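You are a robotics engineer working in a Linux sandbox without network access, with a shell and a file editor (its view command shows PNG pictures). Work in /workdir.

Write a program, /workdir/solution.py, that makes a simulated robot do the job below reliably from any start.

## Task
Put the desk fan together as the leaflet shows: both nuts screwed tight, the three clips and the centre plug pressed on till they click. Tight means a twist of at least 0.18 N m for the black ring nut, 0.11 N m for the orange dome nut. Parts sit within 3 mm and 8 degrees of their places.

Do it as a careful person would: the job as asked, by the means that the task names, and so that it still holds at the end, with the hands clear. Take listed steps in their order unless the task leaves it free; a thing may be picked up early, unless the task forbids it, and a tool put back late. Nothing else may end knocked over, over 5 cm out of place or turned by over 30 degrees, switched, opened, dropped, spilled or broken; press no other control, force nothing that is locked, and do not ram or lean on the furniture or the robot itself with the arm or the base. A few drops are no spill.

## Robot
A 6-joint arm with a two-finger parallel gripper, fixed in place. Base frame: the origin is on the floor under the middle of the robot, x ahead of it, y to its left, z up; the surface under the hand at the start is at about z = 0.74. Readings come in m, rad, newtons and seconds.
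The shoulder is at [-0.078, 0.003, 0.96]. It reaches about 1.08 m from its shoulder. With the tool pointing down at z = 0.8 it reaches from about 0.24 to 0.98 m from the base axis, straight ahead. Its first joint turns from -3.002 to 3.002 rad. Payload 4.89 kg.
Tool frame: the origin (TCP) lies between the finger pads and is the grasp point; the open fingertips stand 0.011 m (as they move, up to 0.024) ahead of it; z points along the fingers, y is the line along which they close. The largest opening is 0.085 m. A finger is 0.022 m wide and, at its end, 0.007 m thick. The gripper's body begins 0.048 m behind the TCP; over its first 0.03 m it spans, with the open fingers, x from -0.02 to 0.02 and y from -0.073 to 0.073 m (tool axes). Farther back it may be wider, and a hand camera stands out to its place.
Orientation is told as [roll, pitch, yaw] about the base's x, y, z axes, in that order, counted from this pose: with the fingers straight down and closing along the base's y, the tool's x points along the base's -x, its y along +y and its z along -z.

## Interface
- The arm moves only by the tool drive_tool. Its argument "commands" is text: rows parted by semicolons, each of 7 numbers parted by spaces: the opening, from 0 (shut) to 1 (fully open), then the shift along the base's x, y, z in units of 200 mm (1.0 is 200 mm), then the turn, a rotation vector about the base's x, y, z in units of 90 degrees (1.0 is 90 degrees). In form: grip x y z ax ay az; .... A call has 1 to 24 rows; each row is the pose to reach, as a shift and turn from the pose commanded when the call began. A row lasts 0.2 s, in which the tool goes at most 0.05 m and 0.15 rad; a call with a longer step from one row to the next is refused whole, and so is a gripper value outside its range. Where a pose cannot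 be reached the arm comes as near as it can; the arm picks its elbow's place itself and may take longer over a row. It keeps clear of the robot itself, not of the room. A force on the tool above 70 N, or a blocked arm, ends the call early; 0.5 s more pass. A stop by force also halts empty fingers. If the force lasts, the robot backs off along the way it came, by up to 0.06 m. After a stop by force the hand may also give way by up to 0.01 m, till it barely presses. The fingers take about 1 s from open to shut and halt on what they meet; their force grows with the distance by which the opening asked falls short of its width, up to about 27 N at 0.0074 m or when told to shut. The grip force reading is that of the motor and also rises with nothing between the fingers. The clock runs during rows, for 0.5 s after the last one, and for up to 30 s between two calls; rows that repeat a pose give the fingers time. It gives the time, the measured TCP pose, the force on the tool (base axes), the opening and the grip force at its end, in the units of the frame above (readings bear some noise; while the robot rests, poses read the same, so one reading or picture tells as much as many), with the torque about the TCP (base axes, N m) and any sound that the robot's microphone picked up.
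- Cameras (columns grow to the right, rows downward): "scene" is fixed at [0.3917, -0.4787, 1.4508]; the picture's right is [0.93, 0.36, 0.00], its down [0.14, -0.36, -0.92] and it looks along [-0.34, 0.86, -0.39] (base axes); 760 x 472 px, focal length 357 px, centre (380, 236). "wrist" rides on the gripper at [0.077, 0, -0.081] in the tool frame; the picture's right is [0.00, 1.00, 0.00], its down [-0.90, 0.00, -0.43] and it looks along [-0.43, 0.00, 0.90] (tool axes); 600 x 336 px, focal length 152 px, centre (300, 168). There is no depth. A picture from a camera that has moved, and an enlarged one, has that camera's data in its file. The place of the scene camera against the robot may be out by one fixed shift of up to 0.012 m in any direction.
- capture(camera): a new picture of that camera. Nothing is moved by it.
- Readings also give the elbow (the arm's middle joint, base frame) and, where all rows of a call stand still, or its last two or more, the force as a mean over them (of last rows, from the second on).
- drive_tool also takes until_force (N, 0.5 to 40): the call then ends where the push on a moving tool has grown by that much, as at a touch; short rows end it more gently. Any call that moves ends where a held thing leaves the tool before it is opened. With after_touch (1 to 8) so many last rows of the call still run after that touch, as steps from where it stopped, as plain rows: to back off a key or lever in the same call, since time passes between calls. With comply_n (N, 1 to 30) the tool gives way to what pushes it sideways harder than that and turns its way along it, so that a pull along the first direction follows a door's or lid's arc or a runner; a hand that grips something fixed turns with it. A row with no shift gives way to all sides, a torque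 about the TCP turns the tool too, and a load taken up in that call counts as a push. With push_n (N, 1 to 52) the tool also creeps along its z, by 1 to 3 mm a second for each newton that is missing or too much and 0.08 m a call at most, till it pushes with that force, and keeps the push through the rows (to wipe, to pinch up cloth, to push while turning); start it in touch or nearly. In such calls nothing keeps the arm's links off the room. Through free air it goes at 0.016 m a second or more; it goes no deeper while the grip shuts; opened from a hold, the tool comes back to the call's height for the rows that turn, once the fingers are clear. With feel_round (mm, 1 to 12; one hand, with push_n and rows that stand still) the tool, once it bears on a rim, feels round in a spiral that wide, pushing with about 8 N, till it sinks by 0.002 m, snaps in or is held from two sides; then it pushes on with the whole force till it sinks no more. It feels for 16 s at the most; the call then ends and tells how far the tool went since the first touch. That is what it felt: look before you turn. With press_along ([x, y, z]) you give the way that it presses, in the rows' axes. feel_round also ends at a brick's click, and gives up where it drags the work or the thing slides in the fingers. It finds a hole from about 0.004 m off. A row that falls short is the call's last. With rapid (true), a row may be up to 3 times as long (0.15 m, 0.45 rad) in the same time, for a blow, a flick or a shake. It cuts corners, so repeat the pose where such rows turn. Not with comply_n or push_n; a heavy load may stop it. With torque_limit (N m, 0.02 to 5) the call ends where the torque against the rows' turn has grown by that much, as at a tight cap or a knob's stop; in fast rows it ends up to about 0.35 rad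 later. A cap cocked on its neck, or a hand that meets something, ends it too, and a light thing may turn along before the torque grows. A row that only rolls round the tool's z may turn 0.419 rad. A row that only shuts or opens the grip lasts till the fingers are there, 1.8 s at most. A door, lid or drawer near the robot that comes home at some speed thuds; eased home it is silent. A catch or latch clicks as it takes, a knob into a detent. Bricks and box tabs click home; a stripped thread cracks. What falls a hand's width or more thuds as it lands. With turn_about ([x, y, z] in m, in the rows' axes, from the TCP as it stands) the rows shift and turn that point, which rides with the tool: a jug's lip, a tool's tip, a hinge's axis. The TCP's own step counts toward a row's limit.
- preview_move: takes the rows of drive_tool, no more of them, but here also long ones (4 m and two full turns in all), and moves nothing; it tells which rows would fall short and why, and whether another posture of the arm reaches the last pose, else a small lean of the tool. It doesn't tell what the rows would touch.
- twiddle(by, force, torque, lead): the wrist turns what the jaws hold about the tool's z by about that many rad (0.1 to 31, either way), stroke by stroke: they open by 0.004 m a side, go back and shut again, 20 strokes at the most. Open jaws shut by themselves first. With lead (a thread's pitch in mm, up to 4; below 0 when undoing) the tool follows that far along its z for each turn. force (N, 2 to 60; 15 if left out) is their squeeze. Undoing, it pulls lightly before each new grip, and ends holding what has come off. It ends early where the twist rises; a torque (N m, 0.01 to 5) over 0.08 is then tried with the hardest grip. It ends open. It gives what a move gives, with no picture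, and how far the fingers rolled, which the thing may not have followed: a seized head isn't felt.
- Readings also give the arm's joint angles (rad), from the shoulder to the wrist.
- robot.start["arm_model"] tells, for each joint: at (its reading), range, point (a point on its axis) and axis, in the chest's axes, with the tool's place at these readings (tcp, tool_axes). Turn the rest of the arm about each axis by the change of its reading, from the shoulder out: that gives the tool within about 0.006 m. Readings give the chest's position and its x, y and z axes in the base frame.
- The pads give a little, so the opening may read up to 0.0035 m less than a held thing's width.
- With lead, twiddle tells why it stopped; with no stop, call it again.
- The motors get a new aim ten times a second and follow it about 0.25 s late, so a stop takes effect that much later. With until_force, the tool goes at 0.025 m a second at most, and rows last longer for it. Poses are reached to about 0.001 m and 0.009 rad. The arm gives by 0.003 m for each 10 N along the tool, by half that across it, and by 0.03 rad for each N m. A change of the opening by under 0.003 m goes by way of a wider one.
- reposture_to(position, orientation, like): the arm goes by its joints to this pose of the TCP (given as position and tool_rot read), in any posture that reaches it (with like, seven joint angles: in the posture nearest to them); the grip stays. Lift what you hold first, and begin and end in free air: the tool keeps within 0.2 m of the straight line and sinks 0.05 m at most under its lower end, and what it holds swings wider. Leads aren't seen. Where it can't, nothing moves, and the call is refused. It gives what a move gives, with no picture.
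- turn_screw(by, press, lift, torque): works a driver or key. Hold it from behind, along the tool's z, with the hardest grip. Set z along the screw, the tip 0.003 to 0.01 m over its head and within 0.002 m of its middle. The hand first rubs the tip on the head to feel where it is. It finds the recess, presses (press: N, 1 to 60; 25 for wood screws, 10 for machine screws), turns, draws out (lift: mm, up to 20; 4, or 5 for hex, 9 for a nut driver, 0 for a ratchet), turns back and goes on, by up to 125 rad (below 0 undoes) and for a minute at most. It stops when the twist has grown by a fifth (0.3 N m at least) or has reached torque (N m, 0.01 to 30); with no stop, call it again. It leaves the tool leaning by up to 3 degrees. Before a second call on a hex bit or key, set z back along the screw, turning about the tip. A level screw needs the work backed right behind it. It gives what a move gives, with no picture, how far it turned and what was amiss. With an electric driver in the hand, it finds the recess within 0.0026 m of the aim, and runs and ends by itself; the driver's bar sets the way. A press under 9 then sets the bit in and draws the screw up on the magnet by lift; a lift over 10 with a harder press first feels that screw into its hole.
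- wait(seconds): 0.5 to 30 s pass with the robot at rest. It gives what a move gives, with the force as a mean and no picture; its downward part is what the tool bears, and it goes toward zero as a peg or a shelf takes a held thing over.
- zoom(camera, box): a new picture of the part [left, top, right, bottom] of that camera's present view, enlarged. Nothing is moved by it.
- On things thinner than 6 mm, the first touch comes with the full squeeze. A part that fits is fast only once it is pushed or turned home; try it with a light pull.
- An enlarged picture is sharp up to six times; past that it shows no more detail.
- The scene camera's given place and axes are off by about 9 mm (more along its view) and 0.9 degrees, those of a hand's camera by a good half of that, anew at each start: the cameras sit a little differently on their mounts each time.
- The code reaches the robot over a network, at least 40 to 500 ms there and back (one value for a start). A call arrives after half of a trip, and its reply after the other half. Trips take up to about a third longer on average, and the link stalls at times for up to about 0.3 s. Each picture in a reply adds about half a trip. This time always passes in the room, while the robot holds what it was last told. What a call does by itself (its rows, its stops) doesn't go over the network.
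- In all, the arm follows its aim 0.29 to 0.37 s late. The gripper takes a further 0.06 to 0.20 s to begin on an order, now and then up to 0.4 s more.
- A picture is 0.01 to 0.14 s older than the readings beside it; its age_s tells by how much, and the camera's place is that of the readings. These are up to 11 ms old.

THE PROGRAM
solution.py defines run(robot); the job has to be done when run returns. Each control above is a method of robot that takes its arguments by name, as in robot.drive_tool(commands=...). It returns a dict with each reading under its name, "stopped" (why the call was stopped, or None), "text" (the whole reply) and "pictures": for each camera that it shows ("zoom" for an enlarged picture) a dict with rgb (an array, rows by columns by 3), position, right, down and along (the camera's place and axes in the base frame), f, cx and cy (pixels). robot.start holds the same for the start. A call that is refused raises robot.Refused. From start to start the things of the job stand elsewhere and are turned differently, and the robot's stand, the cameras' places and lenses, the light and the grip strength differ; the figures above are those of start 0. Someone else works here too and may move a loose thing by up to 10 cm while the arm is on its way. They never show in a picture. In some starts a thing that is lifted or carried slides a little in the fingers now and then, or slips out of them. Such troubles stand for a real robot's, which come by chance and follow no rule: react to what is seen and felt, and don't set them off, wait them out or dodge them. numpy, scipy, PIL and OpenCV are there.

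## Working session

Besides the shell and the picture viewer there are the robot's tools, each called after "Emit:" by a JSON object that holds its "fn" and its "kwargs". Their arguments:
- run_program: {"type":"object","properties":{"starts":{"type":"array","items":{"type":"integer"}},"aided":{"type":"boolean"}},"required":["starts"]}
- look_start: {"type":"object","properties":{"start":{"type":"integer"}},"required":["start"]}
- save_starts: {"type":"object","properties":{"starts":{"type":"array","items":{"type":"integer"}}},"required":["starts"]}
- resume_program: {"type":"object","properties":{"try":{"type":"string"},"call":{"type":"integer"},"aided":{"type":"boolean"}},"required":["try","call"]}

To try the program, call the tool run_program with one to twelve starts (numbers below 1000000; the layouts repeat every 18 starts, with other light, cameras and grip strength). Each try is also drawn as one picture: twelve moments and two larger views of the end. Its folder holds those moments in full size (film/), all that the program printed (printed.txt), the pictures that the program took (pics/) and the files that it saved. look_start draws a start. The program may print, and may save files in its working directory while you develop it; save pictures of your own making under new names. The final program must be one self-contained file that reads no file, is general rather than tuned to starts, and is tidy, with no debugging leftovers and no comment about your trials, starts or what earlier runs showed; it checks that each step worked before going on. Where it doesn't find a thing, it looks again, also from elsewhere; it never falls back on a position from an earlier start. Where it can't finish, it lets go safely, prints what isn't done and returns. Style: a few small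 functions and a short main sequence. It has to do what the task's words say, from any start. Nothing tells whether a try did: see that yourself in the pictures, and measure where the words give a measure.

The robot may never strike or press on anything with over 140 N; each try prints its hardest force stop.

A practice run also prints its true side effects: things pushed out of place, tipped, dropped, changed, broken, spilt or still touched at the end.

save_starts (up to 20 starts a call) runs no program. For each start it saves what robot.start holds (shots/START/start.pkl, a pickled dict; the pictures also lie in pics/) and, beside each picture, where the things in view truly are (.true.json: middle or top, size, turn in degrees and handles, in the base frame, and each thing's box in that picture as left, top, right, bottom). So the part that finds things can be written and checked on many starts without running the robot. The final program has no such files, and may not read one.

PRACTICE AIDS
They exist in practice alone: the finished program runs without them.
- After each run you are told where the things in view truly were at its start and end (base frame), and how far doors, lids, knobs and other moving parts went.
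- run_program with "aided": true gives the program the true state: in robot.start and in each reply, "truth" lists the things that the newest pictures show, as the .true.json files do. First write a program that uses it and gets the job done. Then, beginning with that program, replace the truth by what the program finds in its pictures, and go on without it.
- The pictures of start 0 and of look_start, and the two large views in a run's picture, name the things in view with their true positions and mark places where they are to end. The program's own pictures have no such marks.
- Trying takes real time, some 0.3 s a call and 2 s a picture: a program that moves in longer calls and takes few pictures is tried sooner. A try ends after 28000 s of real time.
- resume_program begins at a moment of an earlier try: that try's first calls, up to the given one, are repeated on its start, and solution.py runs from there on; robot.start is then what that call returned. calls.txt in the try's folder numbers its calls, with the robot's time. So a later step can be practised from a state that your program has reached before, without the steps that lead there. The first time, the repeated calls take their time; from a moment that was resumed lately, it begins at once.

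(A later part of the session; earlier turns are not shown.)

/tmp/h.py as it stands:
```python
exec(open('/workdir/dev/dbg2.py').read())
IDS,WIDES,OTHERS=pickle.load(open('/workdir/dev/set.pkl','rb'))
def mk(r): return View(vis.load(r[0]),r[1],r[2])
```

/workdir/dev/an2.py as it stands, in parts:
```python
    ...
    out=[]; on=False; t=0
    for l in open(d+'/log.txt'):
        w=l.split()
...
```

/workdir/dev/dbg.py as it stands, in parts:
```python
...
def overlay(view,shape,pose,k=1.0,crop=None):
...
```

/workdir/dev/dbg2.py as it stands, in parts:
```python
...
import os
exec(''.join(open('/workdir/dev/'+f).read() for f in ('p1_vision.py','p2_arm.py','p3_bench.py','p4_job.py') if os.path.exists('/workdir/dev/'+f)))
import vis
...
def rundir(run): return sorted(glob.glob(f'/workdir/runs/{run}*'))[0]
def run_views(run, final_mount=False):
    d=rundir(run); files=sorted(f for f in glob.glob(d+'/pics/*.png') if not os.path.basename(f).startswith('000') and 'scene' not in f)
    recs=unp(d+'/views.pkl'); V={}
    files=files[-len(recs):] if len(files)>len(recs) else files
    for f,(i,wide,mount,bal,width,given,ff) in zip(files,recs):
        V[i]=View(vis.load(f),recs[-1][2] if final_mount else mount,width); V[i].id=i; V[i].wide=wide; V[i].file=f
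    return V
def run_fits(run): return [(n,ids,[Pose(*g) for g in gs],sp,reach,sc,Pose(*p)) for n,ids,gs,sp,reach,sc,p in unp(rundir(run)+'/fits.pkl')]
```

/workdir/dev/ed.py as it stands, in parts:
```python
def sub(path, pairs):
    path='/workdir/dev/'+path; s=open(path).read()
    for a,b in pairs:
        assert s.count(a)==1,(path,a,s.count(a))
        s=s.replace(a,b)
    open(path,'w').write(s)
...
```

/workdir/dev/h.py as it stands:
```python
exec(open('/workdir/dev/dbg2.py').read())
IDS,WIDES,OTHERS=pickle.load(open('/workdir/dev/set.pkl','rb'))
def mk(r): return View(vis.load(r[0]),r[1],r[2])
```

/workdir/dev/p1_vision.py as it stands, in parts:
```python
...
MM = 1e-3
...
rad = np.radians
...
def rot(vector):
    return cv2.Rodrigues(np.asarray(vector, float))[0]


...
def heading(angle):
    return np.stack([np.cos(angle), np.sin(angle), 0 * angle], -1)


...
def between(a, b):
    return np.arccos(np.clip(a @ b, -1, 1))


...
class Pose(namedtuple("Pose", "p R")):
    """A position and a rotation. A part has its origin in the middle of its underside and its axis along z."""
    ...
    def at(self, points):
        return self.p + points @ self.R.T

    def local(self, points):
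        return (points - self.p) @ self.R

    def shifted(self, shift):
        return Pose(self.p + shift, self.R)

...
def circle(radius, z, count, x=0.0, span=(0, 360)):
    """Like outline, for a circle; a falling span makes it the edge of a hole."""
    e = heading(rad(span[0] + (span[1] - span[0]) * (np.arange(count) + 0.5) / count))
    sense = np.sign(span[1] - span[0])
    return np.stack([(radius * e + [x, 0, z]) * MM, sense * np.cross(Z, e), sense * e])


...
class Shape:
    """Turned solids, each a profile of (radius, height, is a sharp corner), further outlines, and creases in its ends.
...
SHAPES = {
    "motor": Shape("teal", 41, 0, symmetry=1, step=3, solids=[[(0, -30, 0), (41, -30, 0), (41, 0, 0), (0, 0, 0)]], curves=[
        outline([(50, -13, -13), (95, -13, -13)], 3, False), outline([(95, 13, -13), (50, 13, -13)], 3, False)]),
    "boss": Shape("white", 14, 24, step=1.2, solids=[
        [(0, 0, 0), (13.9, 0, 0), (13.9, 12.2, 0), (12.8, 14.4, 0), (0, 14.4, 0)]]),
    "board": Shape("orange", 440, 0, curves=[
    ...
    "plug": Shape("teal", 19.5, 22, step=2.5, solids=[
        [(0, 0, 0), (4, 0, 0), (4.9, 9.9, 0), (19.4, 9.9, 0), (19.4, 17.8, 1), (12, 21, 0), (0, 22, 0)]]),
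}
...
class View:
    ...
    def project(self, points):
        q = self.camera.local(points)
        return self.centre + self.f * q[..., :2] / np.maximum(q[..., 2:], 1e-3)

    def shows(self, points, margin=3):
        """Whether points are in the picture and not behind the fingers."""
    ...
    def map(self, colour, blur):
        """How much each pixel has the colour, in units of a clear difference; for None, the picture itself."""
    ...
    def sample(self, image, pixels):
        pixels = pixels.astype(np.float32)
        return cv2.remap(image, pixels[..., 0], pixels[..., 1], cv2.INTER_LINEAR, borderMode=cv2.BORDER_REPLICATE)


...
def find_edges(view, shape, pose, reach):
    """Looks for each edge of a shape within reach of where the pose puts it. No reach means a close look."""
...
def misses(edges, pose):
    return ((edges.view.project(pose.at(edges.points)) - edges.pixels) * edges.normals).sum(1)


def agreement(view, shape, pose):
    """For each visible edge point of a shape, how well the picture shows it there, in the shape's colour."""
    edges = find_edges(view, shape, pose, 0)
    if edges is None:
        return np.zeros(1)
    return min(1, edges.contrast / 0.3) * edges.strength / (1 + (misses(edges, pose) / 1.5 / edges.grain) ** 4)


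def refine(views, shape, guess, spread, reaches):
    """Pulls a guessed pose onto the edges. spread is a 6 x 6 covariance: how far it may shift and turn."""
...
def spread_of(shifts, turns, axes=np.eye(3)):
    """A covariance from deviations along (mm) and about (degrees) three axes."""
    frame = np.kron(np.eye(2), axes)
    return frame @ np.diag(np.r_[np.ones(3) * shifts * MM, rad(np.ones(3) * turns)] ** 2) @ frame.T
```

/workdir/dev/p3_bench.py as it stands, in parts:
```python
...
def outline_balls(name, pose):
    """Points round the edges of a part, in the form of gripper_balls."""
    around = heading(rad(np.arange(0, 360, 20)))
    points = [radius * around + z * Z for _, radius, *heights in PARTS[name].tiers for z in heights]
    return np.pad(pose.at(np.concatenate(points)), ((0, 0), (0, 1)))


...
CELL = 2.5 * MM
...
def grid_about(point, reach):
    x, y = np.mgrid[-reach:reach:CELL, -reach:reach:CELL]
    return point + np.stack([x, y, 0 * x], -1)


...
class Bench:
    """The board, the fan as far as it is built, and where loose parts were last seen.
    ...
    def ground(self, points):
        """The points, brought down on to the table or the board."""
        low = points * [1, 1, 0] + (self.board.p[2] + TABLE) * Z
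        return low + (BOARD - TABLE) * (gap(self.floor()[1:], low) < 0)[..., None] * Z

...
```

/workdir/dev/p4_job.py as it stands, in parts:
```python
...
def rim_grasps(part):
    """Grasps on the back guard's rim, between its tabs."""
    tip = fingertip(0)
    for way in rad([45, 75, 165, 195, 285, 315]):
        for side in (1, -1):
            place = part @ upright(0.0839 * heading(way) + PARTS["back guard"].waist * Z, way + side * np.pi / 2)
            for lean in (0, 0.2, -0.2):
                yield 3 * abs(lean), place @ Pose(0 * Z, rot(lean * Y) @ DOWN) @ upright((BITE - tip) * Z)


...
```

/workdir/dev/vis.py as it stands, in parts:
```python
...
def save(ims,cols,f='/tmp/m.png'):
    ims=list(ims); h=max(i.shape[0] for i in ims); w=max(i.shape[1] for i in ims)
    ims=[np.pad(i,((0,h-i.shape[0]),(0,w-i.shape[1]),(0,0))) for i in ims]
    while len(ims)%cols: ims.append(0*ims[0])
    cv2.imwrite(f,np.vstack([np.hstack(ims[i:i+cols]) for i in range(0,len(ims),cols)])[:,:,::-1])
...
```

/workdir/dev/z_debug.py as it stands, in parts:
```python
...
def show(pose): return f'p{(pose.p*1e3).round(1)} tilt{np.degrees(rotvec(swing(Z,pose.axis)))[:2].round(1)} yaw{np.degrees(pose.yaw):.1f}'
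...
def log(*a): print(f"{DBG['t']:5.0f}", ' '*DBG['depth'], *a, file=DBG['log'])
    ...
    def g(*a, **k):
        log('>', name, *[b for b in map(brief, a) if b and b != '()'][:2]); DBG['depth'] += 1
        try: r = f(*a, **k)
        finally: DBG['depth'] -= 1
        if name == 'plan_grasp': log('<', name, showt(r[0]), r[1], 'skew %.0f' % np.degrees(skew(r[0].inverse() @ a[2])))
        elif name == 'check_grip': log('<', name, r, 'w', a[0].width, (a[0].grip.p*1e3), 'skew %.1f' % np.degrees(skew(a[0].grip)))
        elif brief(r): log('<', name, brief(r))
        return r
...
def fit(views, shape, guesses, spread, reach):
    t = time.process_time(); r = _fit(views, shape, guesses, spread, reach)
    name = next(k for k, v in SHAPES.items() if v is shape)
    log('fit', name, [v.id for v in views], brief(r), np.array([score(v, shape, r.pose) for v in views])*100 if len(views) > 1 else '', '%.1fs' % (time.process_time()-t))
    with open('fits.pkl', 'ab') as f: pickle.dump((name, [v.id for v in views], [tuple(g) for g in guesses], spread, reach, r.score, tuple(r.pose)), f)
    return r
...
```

View /tmp/m.png

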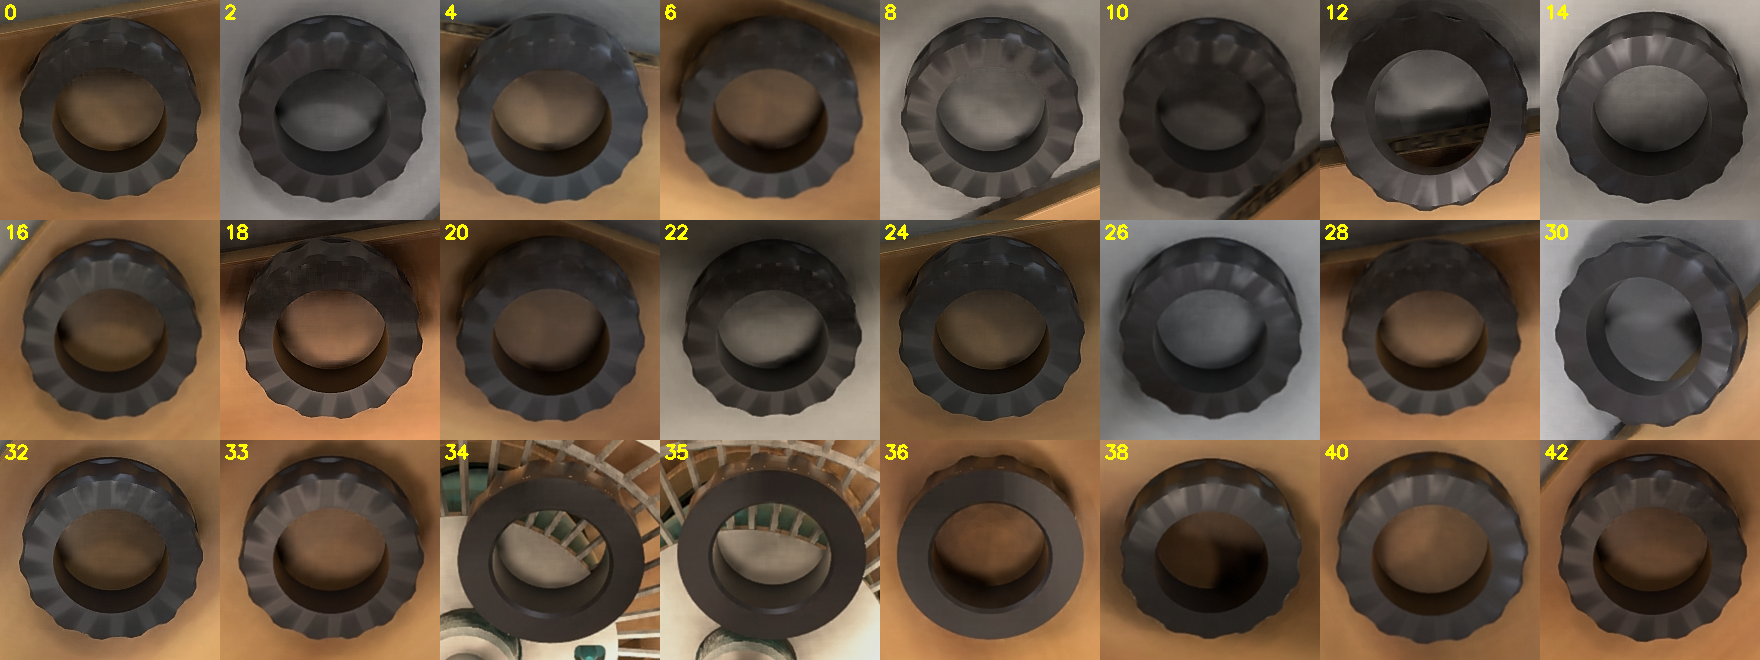

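```bash
cd /workdir; cat > /tmp/a.py <<'E'
exec(open('/workdir/dev/h.py').read())
S=[x for x in IDS if x[1]=='ring nut' and x[5]>.42]
th=np.linspace(0,2*np.pi,180,endpoint=False)
def amp(views,pose,z,N):
    tot=0
    for v in views:
        pts=pose.at((np.arange(21,23.5,.5)[:,None,None]*heading(th)+z*Z)*MM)
        tot+=abs((v.sample(v.map('black',1),v.project(pts)).mean(0)*np.exp(1j*N*th)).mean())
    return tot
x=S[0]; V=[mk(r) for r in x[3]]; print([(N,round(amp(V,Pose(*x[6]),13,N)*100,1)) for N in range(10,22)])
for k,x in enumerate(S):
    V=[mk(r) for r in x[3]]; p=Pose(*x[6]); print(k,'%.1f/%.1f'%(100*amp(V,p,12.8,16),100*amp(V,p,.5,16)),end='  ')
E
python3 /tmp/a.py
```

```text
[(10, np.float64(4.9)), (11, np.float64(5.4)), (12, np.float64(9.5)), (13, np.float64(25.9)), (14, np.float64(24.1)), (15, np.float64(30.9)), (16, np.float64(9.8)), (17, np.float64(4.1)), (18, np.float64(5.1)), (19, np.float64(2.9)), (20, np.float64(2.1)), (21, np.float64(2.1))]
0 8.8/5.6  1 9.1/6.5  2 10.8/6.0  3 10.4/9.2  4 11.1/7.7  5 12.4/7.0  6 7.5/5.9  7 9.7/3.3  8 10.5/9.2  9 10.6/8.9  10 7.6/5.2  11 8.6/9.3  12 8.0/6.5  13 5.4/7.5  14 11.3/6.8  15 7.3/8.9  16 8.0/8.9  17 5.8/4.5  18 9.0/3.4  19 6.8/4.5  20 6.3/5.2  21 10.4/4.3  22 11.4/3.8  23 8.9/10.5  24 10.6/4.5  25 10.9/4.0  26 7.1/3.9  27 6.8/10.9  28 8.6/2.1  29 10.6/6.1  30 12.2/8.9  31 14.2/5.8  32 7.7/7.7  33 10.2/6.0  34 0.8/4.6  35 3.3/6.5  36 0.9/9.6  37 11.4/9.6  38 9.7/3.6  39 11.0/11.5  40 9.1/7.6  41 13.1/7.0  42 7.2/7.6  
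```

```bash
cd /workdir; cat >> /tmp/a.py <<'E'
print();print()
for k,x in enumerate(S):
    V=[mk(r) for r in x[3]]; p=Pose(*x[6]); print(k,'%.0f/%.0f'%(100*amp(V,p,12.8,14),100*amp(V,p,.5,14)),end='  ')
print()
def rip(views,pose):
    out=[]
    for top in (1,0):
        tot=0;n=0
        for v in views:
            e=find_edges(v,SHAPES['ring nut'],pose,0); r=np.hypot(*e.points[:,:2].T); k=(r>.02)&((e.points[:,2]>.007)==top)&(abs(e.points[:,2]-.007)>.005)
            m=np.clip(misses(e,pose)/e.grain,-5,5)[k]; m-=m.mean(); tot+=(m*e.strength[k]*np.exp(14j*np.arctan2(e.points[k,1],e.points[k,0]))).sum(); n+=k.sum()
        out.append(abs(tot)/max(n,1))
    return out
for k,x in enumerate(S):
    V=[mk(r) for r in x[3]]; p=Pose(*x[6]); print(k,'%.2f/%.2f'%tuple(rip(V,p)),end='  ')
E
python3 /tmp/a.py | tail -n 3
```

```text
0 24/11  1 23/10  2 15/6  3 35/16  4 18/7  5 15/8  6 21/7  7 14/4  8 26/14  9 29/16  10 11/6  11 14/12  12 18/2  13 42/19  14 25/12  15 21/9  16 22/11  17 26/13  18 38/15  19 43/20  20 21/8  21 34/13  22 33/8  23 24/12  24 21/6  25 24/6  26 29/8  27 32/9  28 29/9  29 27/15  30 23/17  31 27/19  32 22/8  33 27/10  34 1/13  35 2/15  36 1/11  37 28/15  38 18/4  39 24/16  40 23/9  41 10/7  42 28/11  
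0 0.60/0.06  1 0.75/0.01  2 0.69/0.02  3 0.75/0.01  4 0.69/0.12  5 0.72/0.01  6 0.47/0.04  7 0.64/0.07  8 0.67/0.02  9 0.62/0.03  10 0.61/0.05  11 0.78/0.05  12 0.64/0.33  13 0.74/0.03  14 0.92/0.02  15 0.83/0.07  16 0.74/0.05  17 0.62/0.03  18 0.66/0.19  19 0.73/0.04  20 0.68/0.16  21 0.66/0.24  22 0.72/0.07  23 0.75/0.03  24 0.79/0.05  25 0.55/0.11  26 0.57/0.06  27 0.49/0.03  28 0.60/0.10  29 0.59/0.06  30 0.68/0.16  31 0.76/0.14  32 0.75/0.02  33 0.71/0.02  34 0.02/0.14  35 0.02/0.29  36 0.01/0.36  37 0.87/0.03  38 0.82/0.02  39 0.71/0.04  40 0.71/0.02  41 0.60/0.02  42 0.76/0.03  /tmp/a.py:23: RuntimeWarning: Mean of empty slice.
  m=np.clip(misses(e,pose)/e.grain,-5,5)[k]; m-=m.mean(); tot+=(m*e.strength[k]*np.exp(14j*np.arctan2(e.points[k,1],e.points[k,0]))).sum(); n+=k.sum()
numpy/_core/_methods.py:144: RuntimeWarning: invalid value encountered in scalar divide
  ret = ret.dtype.type(ret / rcount)
```

```bash
cd /workdir; cat > /tmp/a.py <<'E'
exec(open('/workdir/dev/h.py').read())
S=[x for x in IDS if x[1]=='plug' and x[5]>.42]
old=SHAPES['plug']
def ev(V,sh,p): return sum((agreement(v,sh,p)-.3).sum() for v in V)
sol=[[(0, 0, 0), (4, 0, 0), (4.9, 9.9, 0), (19.4, 9.9, 0), (19.4, 17.8, 1), (12, 21, 0), (0, 22, 0)]]
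ims=[]
for k,x in enumerate(S):
    p=Pose(*x[6]); 
    if x[0] in('021_start7','021_start17') :
        V=[mk(r) for r in x[3]]; print(k,x[0],x[2],round(x[5],2),show(p))
        if len(ims)<12:
          for v in V:
            c=v.project(p.at(old.middle)).astype(int); r=np.pad(v.rgb.astype(np.uint8),((130,130),(130,130),(0,0)))
            im=np.ascontiguousarray(r[c[1]:c[1]+260,c[0]:c[0]+260]); cv2.putText(im,str(k),(4,18),0,.6,(255,255,0),2); ims.append(im)
save(ims,6)
E
python3 /tmp/a.py
```

```text
17 021_start17 [167, 168] 0.77 p[614.01 401.67 741.89] tilt[32.7 -2.5] yaw-19.6
18 021_start17 [181, 182] 0.8 p[405.52 348.34 761.45] tilt[ -91.3 -154.5] yaw111.6
19 021_start17 [187, 188] 0.87 p[423.78 300.36 741.75] tilt[24.5 21.4] yaw-6.6
21 021_start7 [203, 204] 0.8 p[449.49 374.05 739.53] tilt[ 0.  -0.2] yaw0.5
22 021_start7 [238, 239] 0.78 p[517.32 202.49 733.69] tilt[0.5 0.1] yaw-29.3
23 021_start7 [248, 249] 0.85 p[352.7  538.54 891.87] tilt[ 0.  -0.1] yaw-4.8
24 021_start7 [254, 255] 0.82 p[352.77 538.83 891.7 ] tilt[ 0.  -0.3] yaw-12.5
25 021_start7 [260, 261] 0.8 p[353.3  540.21 892.12] tilt[-0.  -0.5] yaw4.8
26 021_start7 [266, 267] 0.81 p[353.97 540.45 891.82] tilt[ 0.  -0.3] yaw2.7
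27 021_start7 [272, 273] 0.83 p[354.25 540.61 891.09] tilt[-0.  -0.2] yaw-29.4
```

View /tmp/m.png

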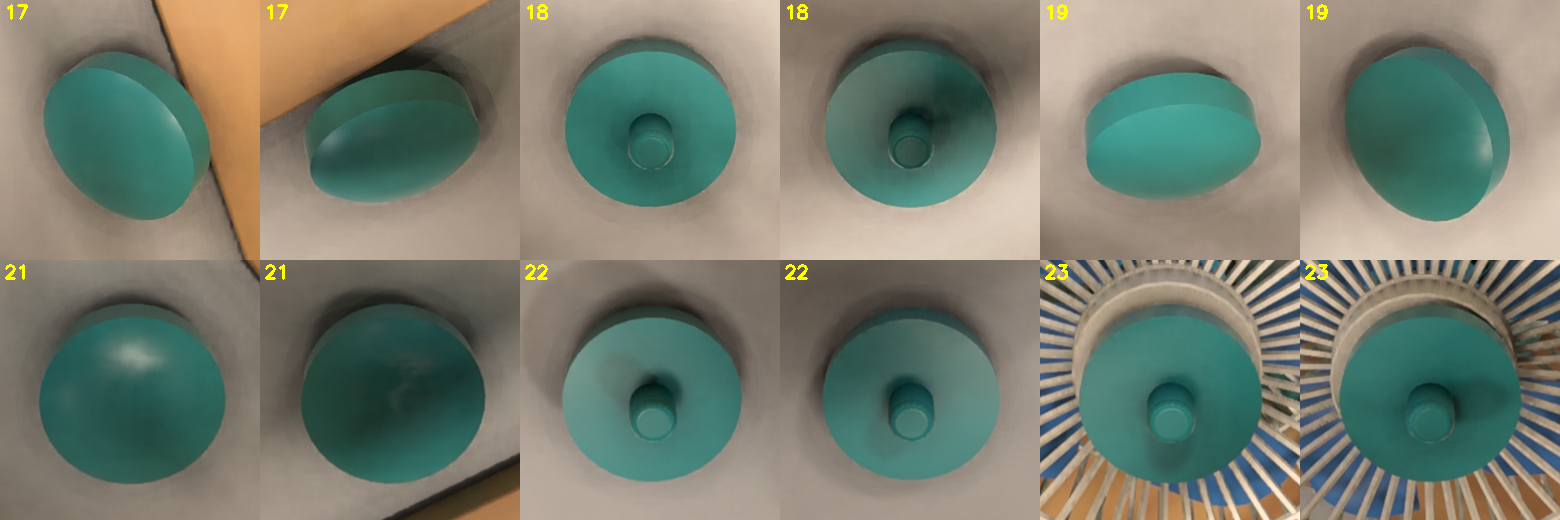

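```bash
cd /workdir; cat > /tmp/a.py <<'E'
exec(open('/workdir/dev/h.py').read())
S=[x for x in IDS if x[1]=='plug' and x[5]>.42]
def ev(V,sh,p): return sum((agreement(v,sh,p)-.3).sum() for v in V)
sol=[[(0, 0, 0), (3.6, 0, 0), (4.8, 2, 0), (4.9, 9.9, 0), (19.4, 9.9, 1), (19.4, 17.8, 1), (12, 21, 0), (0, 22, 0)]]
for cr in ([circle(3.6,0,60)],[circle(3.3,0,60)],[circle(3.9,0,60)]):
  sh=Shape('teal',19.5,22,step=2.5,solids=sol,creases=cr)
  for k,x in enumerate(S):
    p=Pose(*x[6]); V=[mk(r) for r in x[3]]
    q=p@Pose(.0277*Z,rot(np.pi*X))
    a,b=[fit(V,sh,[g],spread_of(10,15),.002) for g in (p,q)]
    print(k,'%.0f/%.0f'%(ev(V,sh,a.pose),ev(V,sh,b.pose)),'%.2f'%max(a.score,b.score) if k in(18,22,23) else '',end='  ')
  print('\n')
E
python3 /tmp/a.py
```

```text
0 62/20   1 52/36   2 52/41   3 65/24   4 88/58   5 89/42   6 86/54   7 72/48   8 74/47   9 90/50   10 75/36   11 83/35   12 80/31   13 78/39   14 82/34   15 84/48   16 56/26   17 66/33   18 133/82 0.85  19 85/60   20 89/51   21 78/41   22 75/151 0.82  23 77/111 0.84  24 75/108   25 74/110   26 77/117   27 76/110   

0 62/25   1 52/36   2 52/42   3 65/25   4 88/54   5 89/40   6 86/45   7 72/49   8 74/52   9 90/55   10 75/38   11 83/40   12 80/31   13 78/42   14 82/35   15 84/42   16 56/28   17 66/27   18 115/82 0.85  19 85/59   20 89/48   21 78/35   22 75/160 0.82  23 77/118 0.84  24 75/109   25 74/113   26 77/110   27 76/109   

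0 62/29   1 52/31   2 52/40   3 65/24   4 88/57   5 89/46   6 86/51   7 72/43   8 74/41   9 90/54   10 75/35   11 83/41   12 80/30   13 78/38   14 82/38   15 84/49   16 56/27   17 66/30   18 124/82 0.85  19 85/59   20 89/52   21 78/39   22 75/140 0.82  23 77/109 0.84  24 75/120   25 74/112   26 77/102   27 76/112   
```

```bash
cd /workdir; cat > /tmp/e.py <<'E'
exec(open('/workdir/dev/ed.py').read())
sub('p1_vision.py',[('''        [(0, 0, 0), (4, 0, 0), (4.9, 9.9, 0), (19.4, 9.9, 0), (19.4, 17.8, 1), (12, 21, 0), (0, 22, 0)]]),''',
'''        [(0, 0, 0), (3.6, 0, 0), (4.8, 2, 0), (4.9, 9.9, 0), (19.4, 9.9, 1), (19.4, 17.8, 1), (12, 21, 0), (0, 22, 0)]],
        creases=[circle(3.5, 0, 60)]),''')])
E
cat dev/ed.py; cd dev; python3 /tmp/e.py; cd ..
cat > /tmp/a.py <<'E'
exec(open('/workdir/dev/h.py').read())
def leaning(bench,name):
    out=[]
    for way in heading(rad(np.arange(0,360,15))):
        for tilt in rad([45,60,75]):
            for away in (.09,.115):
                turn=rot(tilt*np.cross(Z,way)); pt=bench.ground(bench.fan.p+away*way)
                pose=Pose(pt,turn); out.append(pose.shifted((pt[2]-outline_balls(name,pose)[:,2].min())*Z))
    return out
ims=[]
for s,i in ((2,80),(9,156),(12,107),(16,142),(11,92)):
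    r=f'021_start{s}'; V=run_views(r); F=run_fits(r); b=Bench([f for f in F if f[0]=='board'][0][6])
    t=time.time(); sh=SHAPES['front guard']; G=leaning(b,'front guard')
    P=[refine([V[i]],sh,g,spread_of(10,10),(.014,.007,.0035,0,0)) for g in G]
    E=np.array([(agreement(V[i],sh,p)-.3).sum() for p in P]); A=np.array([agreement(V[i],sh,p).mean() for p in P])
    print(s,'%.1fs'%(time.time()-t))
    for k in np.argsort(-E)[:4]: print('  ',round(E[k]),round(A[k],2),(b.fan.local(P[k].p)*1e3).round(),round(np.degrees(between(P[k].axis,Z))))
    ims.append(overlay(V[i],sh,P[E.argmax()],2.0,110))
save(ims,4)
E
python3 /tmp/a.py
```

```text
def sub(path, pairs):
    path='/workdir/dev/'+path; s=open(path).read()
    for a,b in pairs:
        assert s.count(a)==1,(path,a,s.count(a))
        s=s.replace(a,b)
    open(path,'w').write(s)
def redef(path, name, text):
    """replace top-level def name"""
    import re
    path='/workdir/dev/'+path; s=open(path).read(); a=s.index(f'\ndef {name}(')+1
    m=re.compile(r'\n\n\n(?=\S)').search(s,a); b=m.start()+1 if m else len(s)
    open(path,'w').write(s[:a]+text.strip('\n')+'\n'+s[b:])
2 3.8s
   75 0.59 [  25. -126.   -3.] 61
   54 0.46 [  12. -100.  -13.] 40
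   54 0.52 [   0. -133.  -23.] 50
   51 0.51 [ 65. -99.  -0.] 61
9 3.8s
   56 0.47 [-14. -88.  -2.] 44
   48 0.48 [ 62. -99. -27.] 60
   42 0.43 [ 45. -82.  -3.] 42
   40 0.42 [-46. -71.  -8.] 46
12 3.7s
   45 0.44 [-52. -81. -11.] 41
   44 0.47 [ -5. -90.   7.] 65
   40 0.45 [ -5. -93.   5.] 66
   37 0.45 [ 47. -83.  -1.] 69
16 3.7s
   82 0.64 [   2. -115.   -1.] 46
   55 0.52 [ 39. -85.  15.] 57
   44 0.48 [-42. -86.   8.] 72
   41 0.43 [ 23. -92. -11.] 43
11 3.9s
   13 0.36 [ 43. -86.  31.] 58
   7 0.33 [  53. -100.   21.] 75
   4 0.32 [  47. -113.    7.] 64
   2 0.31 [   9. -101.    3.] 54
```

View /tmp/m.png

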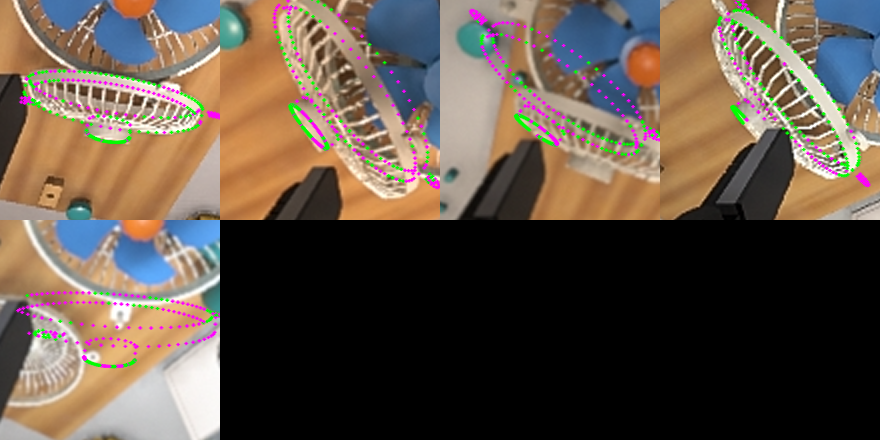

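```bash
cd /workdir; cat > /tmp/a.py <<'E'
exec(open('/workdir/dev/h.py').read())
def leaning(bench,name):
    out=[]
    for way in heading(rad(np.arange(0,360,15))):
        for tilt in rad([45,60,75]):
            for away in (.09,.12):
                turn=rot(tilt*np.cross(Z,way)); pt=bench.ground(bench.fan.p+away*way)
                pose=Pose(pt,turn); out.append(pose.shifted((pt[2]-outline_balls(name,pose)[:,2].min())*Z))
    return out
ims=[]
for s,i in ((2,80),(9,156),(12,107),(16,142)):
    r=f'021_start{s}'; V=run_views(r); F=run_fits(r); b=Bench([f for f in F if f[0]=='board'][0][6])
    W=[v for k,v in V.items() if k>i and v.wide and v.tool.p[2]>1.0][:4]; print([v.id for v in W]); W=[V[i]]+W
    t=time.time(); sh=SHAPES['front guard']; G=leaning(b,'front guard')
    P=[refine(W,sh,g,spread_of(10,10),(.014,.007,.0035,0,0)) for g in G]
    E=np.array([sum((agreement(v,sh,p)-.3).sum() for v in W) for p in P])
    print(s,'%.1fs'%(time.time()-t))
    for k in np.argsort(-E)[:4]: print('  ',round(E[k]),np.array([agreement(v,sh,P[k]).mean() for v in W]).round(2),(b.fan.local(P[k].p)*1e3).round(),round(np.degrees(between(P[k].axis,Z))))
    ims+=[overlay(v,sh,P[E.argmax()],2.0,130) for v in W]
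save(ims,5)
E
python3 /tmp/a.py
```

```text
[94, 107, 108, 109]
2 19.1s
   127 [0.51 0.32 0.39 0.44 0.32] [  28. -124.    1.] 42
   79 [0.44 0.43 0.42 0.34 0.18] [  66. -104.   -3.] 40
   77 [0.27 0.36 0.48 0.29 0.31] [  3. -92.  -7.] 43
   58 [0.28 0.45 0.37 0.39 0.21] [ 43. -80.  -2.] 45
[164, 165, 166, 167]
9 18.6s
   115 [0.3  0.3  0.46 0.37 0.42] [ 37. -79.   7.] 61
   101 [0.4  0.25 0.41 0.37 0.35] [ 41. -78.   3.] 43
   60 [0.33 0.2  0.3  0.51 0.29] [-16. -86.   2.] 47
   48 [0.34 0.32 0.31 0.33 0.33] [ 23. -84.  -0.] 45
[115, 116, 117, 118]
12 15.8s
   92 [0.38 0.27 0.27 0.44 0.38] [ 41. -76.   7.] 61
   10 [0.24 0.38 0.25 0.26 0.4 ] [ 43. -78.  -2.] 44
   3 [0.23 0.3  0.24 0.37 0.34] [ 22. -86.  -2.] 46
   -4 [0.42 0.21 0.27 0.21 0.38] [ -7. -91.   7.] 64
[155, 156, 157, 158]
16 16.6s
   556 [0.6  0.6  0.59 0.69 0.71] [   2. -115.   -1.] 46
   118 [0.26 0.29 0.39 0.46 0.43] [ 44. -76.  11.] 59
   113 [0.36 0.29 0.44 0.42 0.32] [ 44. -79.  -2.] 46
   101 [0.34 0.36 0.31 0.36 0.44] [ 45. -78.  16.] 74
```

View /tmp/m.png

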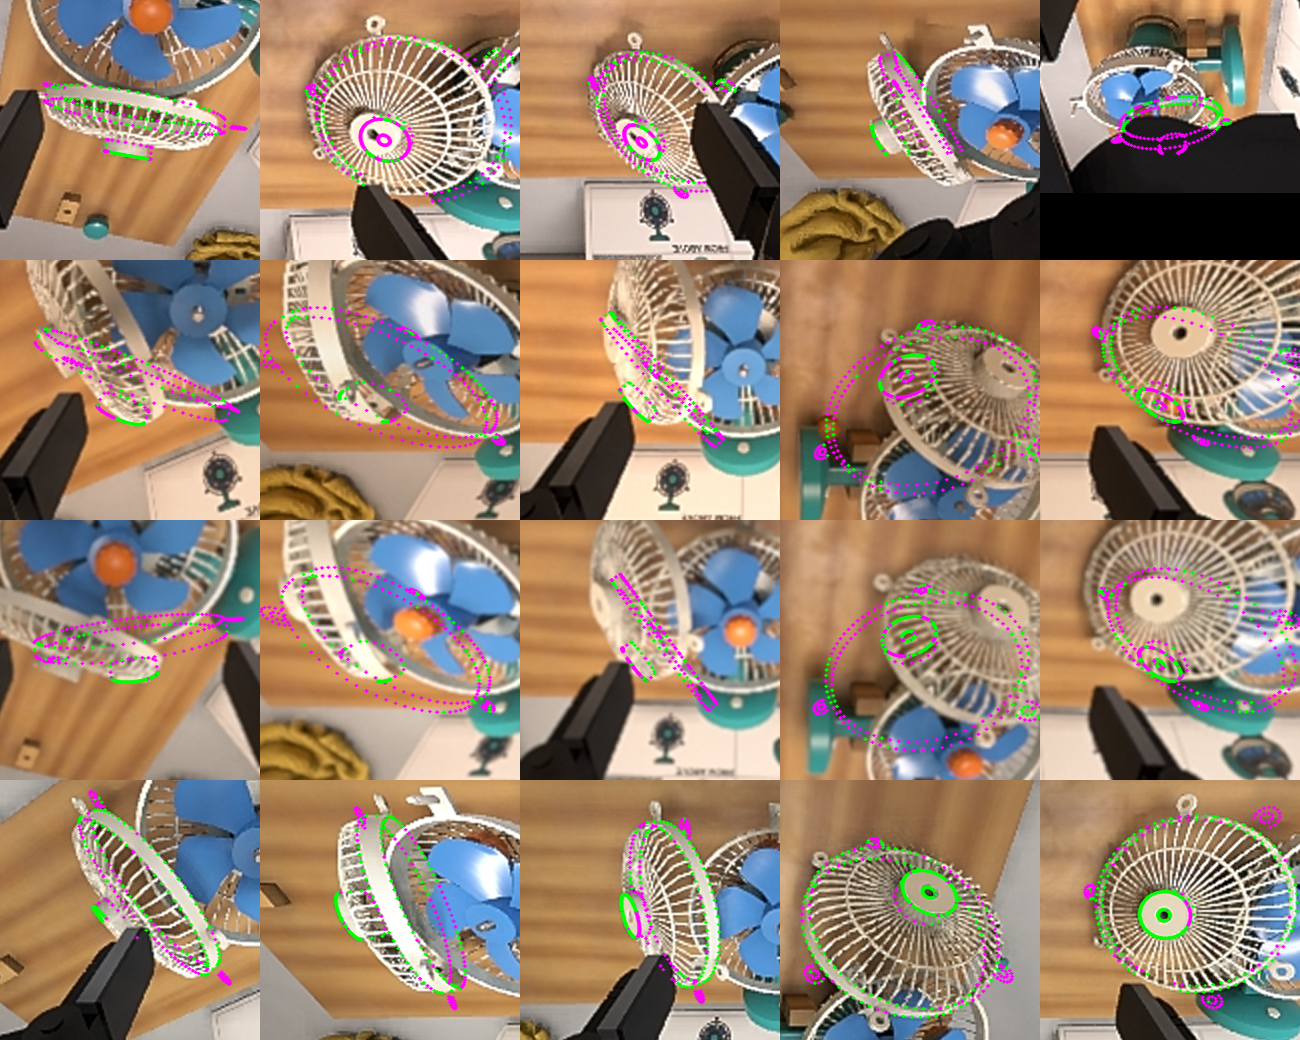

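```bash
cd /workdir; cat > /tmp/a.py <<'E'
exec(open('/workdir/dev/h.py').read())
HUBS={'back guard':(23,3),'rotor':(11,26),'front guard':(11,43)}
def find_hub(views,name,centre):
    cells=round(HUBS[name][0]*MM/CELL)
    ring=cv2.circle(np.zeros((2*cells+1,)*2,np.uint8),(cells,cells),cells,1)
    grids=np.concatenate([grid_about(centre+h*Z,.2) for h in np.arange(-.06,.11,.003)])
    votes=0
    for view in views:
        level=view.sample(view.map(SHAPES[name].colour,.6),view.project(grids))
        votes=votes+np.clip(cv2.erode(level,ring)-level,0,1.5)*view.shows(grids)
    out=[]; g=grids.reshape(-1,3); v=cv2.GaussianBlur(votes,(0,0),.7).ravel()
    for _ in range(3):
        k=v.argmax(); out.append((v[k],g[k])); v=v*(np.linalg.norm(g-g[k],axis=1)>.02)
    return out
def turns(tilts):
    return [rot(rad(t)*heading(2*np.pi*k/n)) for t in tilts for n in [max(1,round(24*np.sin(rad(t))))] for k in range(n)]
ims=[]
for s,i,name in ((2,80,'front guard'),(9,156,'front guard'),(12,107,'front guard'),(16,142,'front guard'),(11,92,'front guard'),(7,0,'back guard'),(5,0,'rotor')):
    r=f'021_start{s}'; V=run_views(r); F=run_fits(r); b=Bench([f for f in F if f[0]=='board'][0][6])
    if not i:
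        L=open(rundir(r)+'/log.txt').read(); import re; i=int(re.search(r'spots (\d+)',L[L.index('DROP '+name):]).group(1))
    W=[v for k,v in V.items() if k>i and v.wide and v.tool.p[2]>1.0][:4]
    t=time.time(); sh=SHAPES[name]; H=find_hub(W,name,b.fan.p); print(s,name,[v.id for v in W],'%.1fs'%(time.time()-t),[(round(float(a),2),(b.fan.local(p)*1e3).round()) for a,p in H])
    G=[Pose(H[0][1]-T@(HUBS[name][1]*MM*Z),T) for T in turns([0,15,30,45,60,75,180])]
    f=fit(W,sh,G,spread_of(5,10),.01); print('    %.1fs'%(time.time()-t),np.array([agreement(v,sh,f.pose).mean() for v in W]).round(2),(b.fan.local(f.pose.p)*1e3).round(),round(np.degrees(between(f.pose.axis,Z))))
    ims+=[overlay(v,sh,f.pose,1.5,100) for v in W]
save(ims,8)
E
python3 /tmp/a.py
```

```text
2 front guard [94, 107, 108, 109] 1.9s [(2.41, array([  28., -160.,   27.])), (1.58, array([ 43., -15., -27.])), (1.49, array([ 53., -27., -42.]))]
    10.6s [0.76 0.68 0.56 0.36] [  26. -133.   -6.] 41
9 front guard [164, 165, 166, 167] 1.8s [(2.1, array([ -17., -118.,   36.])), (2.1, array([  5., -70., -30.])), (1.72, array([-28.,  12.,  51.]))]
    11.8s [0.46 0.56 0.62 0.72] [-11. -84.   8.] 52
12 front guard [115, 116, 117, 118] 1.4s [(2.3, array([ -13., -132.,   33.])), (1.42, array([ 17., -85., -42.])), (1.4, array([-163., -195.,   96.]))]
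    10.1s [0.5  0.56 0.62 0.67] [  -8. -102.    2.] 46
16 front guard [155, 156, 157, 158] 1.4s [(2.27, array([  -2., -145.,   30.])), (1.69, array([-10., -18.,  12.])), (1.63, array([-135., -155.,   66.]))]
    11.0s [0.59 0.58 0.69 0.72] [   2. -115.   -1.] 46Traceback (most recent call last):
  File "/tmp/a.py", line 23, in <module>
    t=time.time(); sh=SHAPES[name]; H=find_hub(W,name,b.fan.p); print(s,name,[v.id for v in W],'%.1fs'%(time.time()-t),[(round(float(a),2),(b.fan.local(p)*1e3).round()) for a,p in H])
                                      ~~~~~~~~^^^^^^^^^^^^^^^^
  File "/tmp/a.py", line 13, in find_hub
    k=v.argmax(); out.append((v[k],g[k])); v=v*(np.linalg.norm(g-g[k],axis=1)>.02)
                                             ~^^~~~~~~~~~~~~~~~~~~~~~~~~~~~~~~~~~~
ValueError: operands could not be broadcast together with shapes (4,) (1459200,) 
```

View /tmp/m.png

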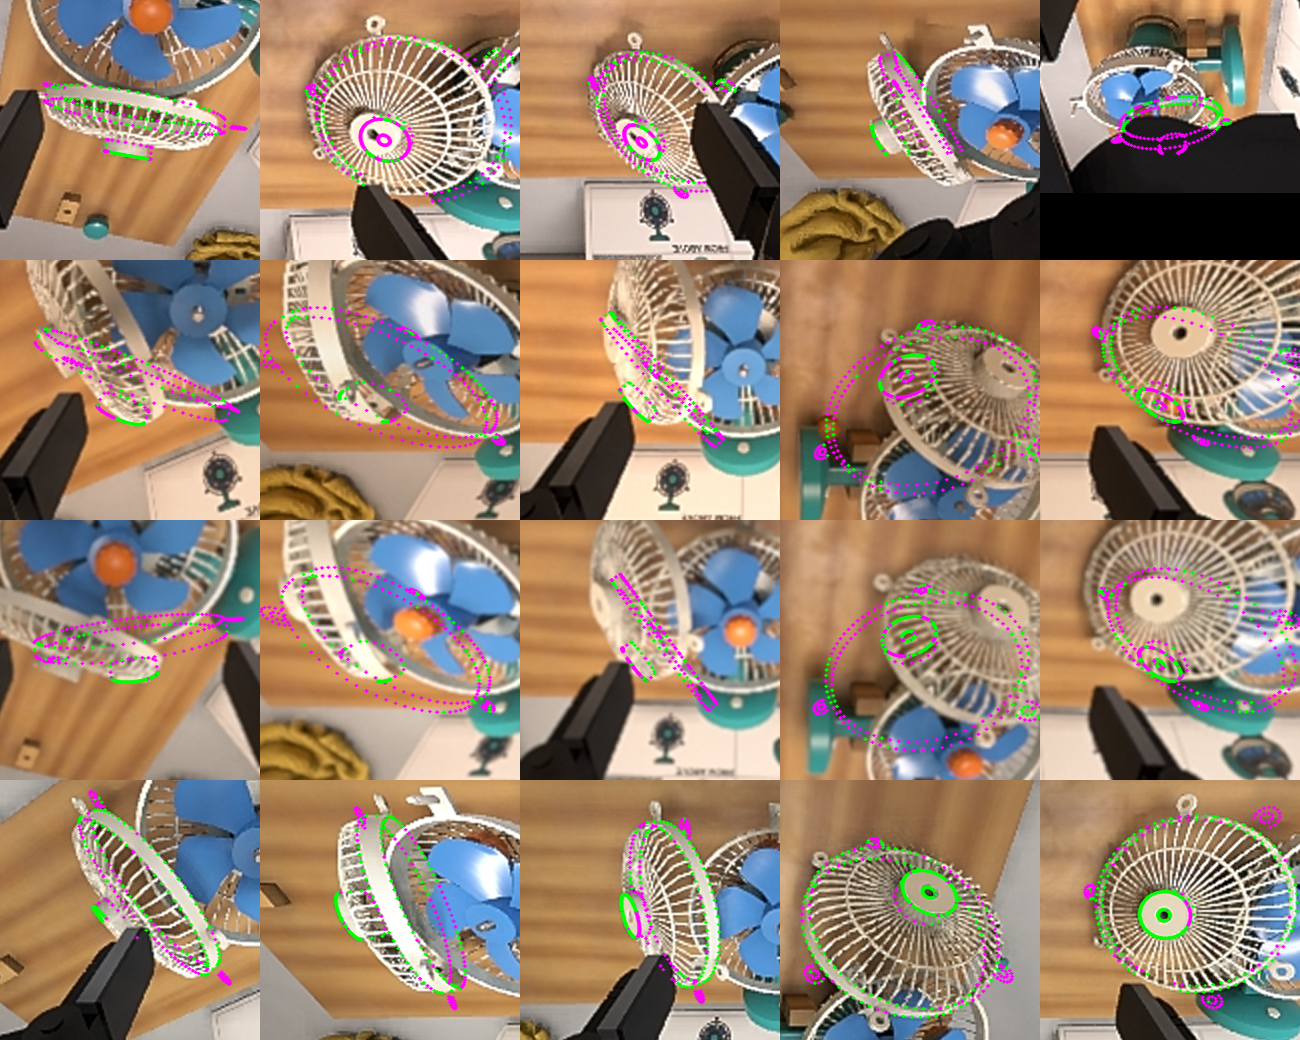

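```bash
cd /workdir; sed -i 's/v.tool.p\[2\]>1.0\]/v.tool.p[2]>0.99]/; s/votes=votes+np.clip(cv2.erode(level,ring)-level,0,1.5)\*view.shows(grids)/votes=votes+np.sqrt(np.clip(cv2.erode(level,ring)-level,0,1.5))*view.shows(grids)/; s/if k>i and/if k>=i and/' /tmp/a.py; sed -i 's/^    t=time.time(); sh=SHAPES\[name\]; H=/    if not W: continue\n&/' /tmp/a.py; python3 /tmp/a.py
```

```text
2 front guard [94, 107, 108, 109] 1.9s [(2.1, array([  28., -160.,   27.])), (1.46, array([ 53., -27., -42.])), (1.42, array([ -40., -113.,   36.]))]
    10.2s [0.76 0.68 0.56 0.36] [  26. -133.   -6.] 41
9 front guard [164, 165, 166, 167] 1.8s [(1.81, array([ -17., -118.,   36.])), (1.77, array([  5., -70., -30.])), (1.64, array([-28.,  12.,  51.]))]
    10.8s [0.46 0.56 0.62 0.72] [-11. -84.   8.] 52
12 front guard [115, 116, 117, 118] 1.5s [(2.01, array([ -13., -132.,   33.])), (1.54, array([-38., -60.,  63.])), (1.43, array([ 62., -85.,  30.]))]
    10.6s [0.5  0.56 0.62 0.67] [  -8. -102.    2.] 46
16 front guard [155, 156, 157, 158] 1.4s [(1.92, array([  -2., -145.,   30.])), (1.66, array([-22., -45.,  -6.])), (1.57, array([-10., -18.,  12.]))]
    10.4s [0.59 0.58 0.69 0.72] [   2. -115.   -1.] 46
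7 back guard [41, 42, 43, 44] 1.5s [(4.29, array([ 37., 125., -57.])), (3.21, array([-170.,  160.,  -54.])), (2.6, array([ -40., -125.,   66.]))]
    11.5s [0.58 0.62 0.6  0.49] [ 38. 126. -60.] 1
5 rotor [57, 58, 59, 60] 1.6s [(0.32, array([-104.,   87.,  -57.])), (0.31, array([-111., -111.,  102.])), (0.28, array([-108.,   76.,  -18.]))]
    6.3s [0.44 0.26 0.35 0.36] [-113.   87.  -77.] 18
```

View /tmp/m.png

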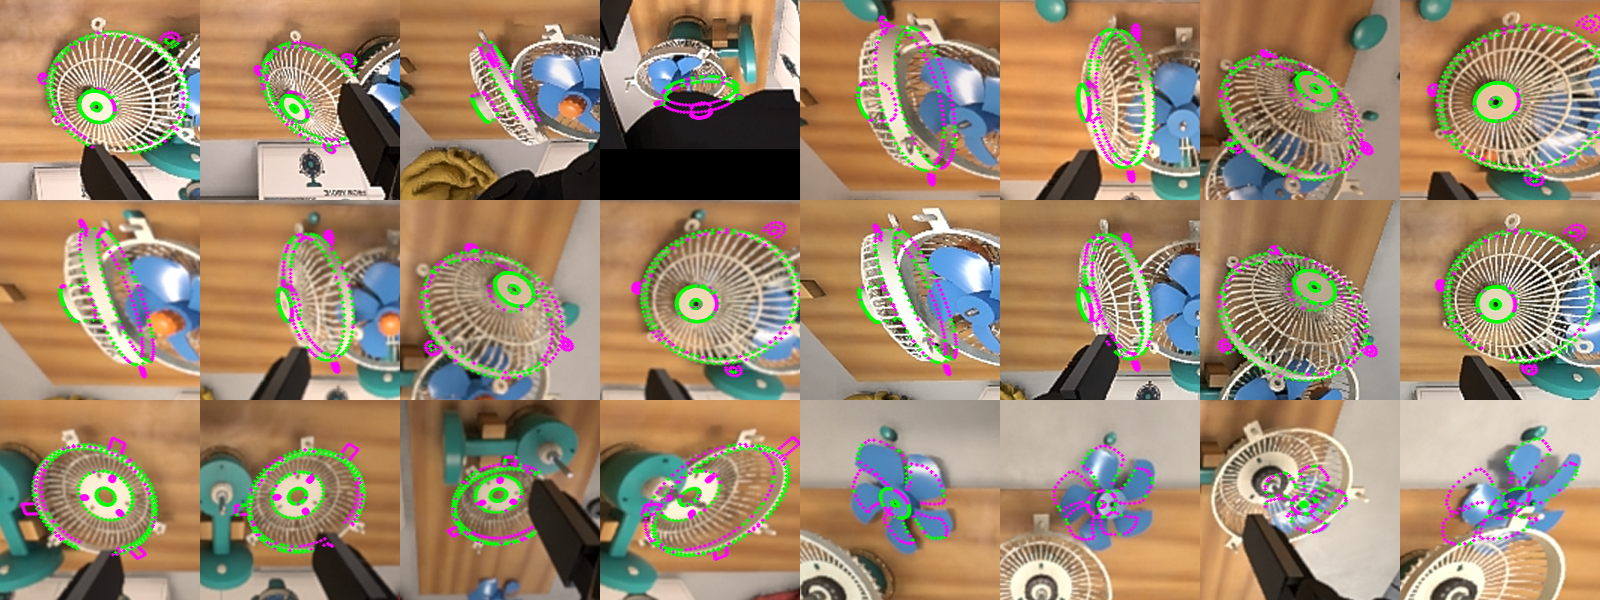

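```bash
cd /workdir; cat > /tmp/a.py <<'E'
exec(open('/workdir/dev/h.py').read())
HUBS={'back guard':(23,3),'rotor':(11,26),'front guard':(11,43)}
def find_hub(views,name,centre):
    cells=round(HUBS[name][0]*MM/CELL)
    ring=cv2.circle(np.zeros((2*cells+1,)*2,np.uint8),(cells,cells),cells,1)
    grids=np.concatenate([grid_about(centre+h*Z,.2) for h in np.arange(-.072,.11,.003)])
    votes=0
    for view in views:
        light,colour=(view.sample(view.map(c,.6),view.project(grids)) for c in ('white',SHAPES[name].colour))
        votes=votes+np.sqrt(np.clip(cv2.erode(light,ring)-light,0,1.5))*view.shows(grids)*(cv2.erode(colour,ring)>1)
    out=[]; g=grids.reshape(-1,3); v=cv2.GaussianBlur(votes,(0,0),.7).ravel()
    for _ in range(3):
        k=v.argmax(); out.append((v[k],g[k])); v=v*(np.linalg.norm(g-g[k],axis=1)>.02)
    return out
for r,board,ws,fs in WIDES[:29]:
    t=[f for f in fs if f[0]=='rotor' and f[2]>.45]
    if not t: continue
    p=Pose(*t[0][3]); hub=p.at(.026*Z); W=[mk(q) for i,q in ws[:4]]
    H=find_hub(W,'rotor',np.r_[hub[:2]+.03,.814]); print(r,sum(bool(v.shows(hub)) for v in W),[(round(float(a),2),int(np.linalg.norm(q-hub)*1e3)) for a,q in H])
E
python3 /tmp/a.py
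```

```text
017_start36 3 [(2.32, 4), (1.15, 86), (1.14, 19)]
017_start40 3 [(1.98, 1), (1.28, 49), (1.14, 21)]
017_start44 3 [(2.39, 0), (1.1, 100), (1.1, 66)]
017_start47 3 [(2.31, 3), (1.17, 19), (1.11, 24)]
017_start50 3 [(1.63, 3), (1.02, 20), (0.98, 36)]
017_start52 3 [(2.1, 2), (1.29, 21), (1.15, 43)]
018_start55 2 [(1.28, 3), (1.13, 47), (1.09, 19)]
018_start56 2 [(2.08, 1), (1.11, 41), (1.09, 74)]
018_start58 2 [(2.12, 3), (1.18, 40), (1.17, 29)]
018_start60 3 [(2.87, 0), (1.19, 25), (1.15, 27)]
018_start62 3 [(2.22, 0), (1.17, 48), (1.15, 22)]
018_start63 3 [(1.89, 0), (1.06, 25), (1.05, 86)]
018_start64 3 [(2.5, 0), (1.08, 24), (1.05, 25)]
018_start66 3 [(2.79, 0), (1.15, 25), (1.14, 24)]
018_start68 3 [(2.5, 0), (1.3, 30), (1.1, 29)]
018_start69 3 [(1.33, 0), (0.86, 30), (0.82, 21)]
018_start71 2 [(2.0, 0), (1.28, 34), (1.05, 42)]
021_start11 3 [(2.21, 3), (1.21, 27), (1.0, 37)]
021_start12 3 [(2.27, 0), (1.05, 25), (1.05, 21)]
021_start13 3 [(3.22, 0), (1.54, 26), (1.22, 28)]
021_start16 3 [(2.18, 0), (1.19, 24), (1.13, 44)]
021_start17 3 [(2.3, 0), (1.09, 45), (1.08, 35)]
021_start2 2 [(2.18, 1), (1.13, 45), (1.11, 28)]
021_start5 2 [(2.14, 1), (1.18, 28), (1.11, 35)]
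021_start7 3 [(1.84, 2), (1.17, 24), (1.02, 45)]
021_start9 3 [(2.52, 0), (1.11, 62), (1.09, 40)]
```

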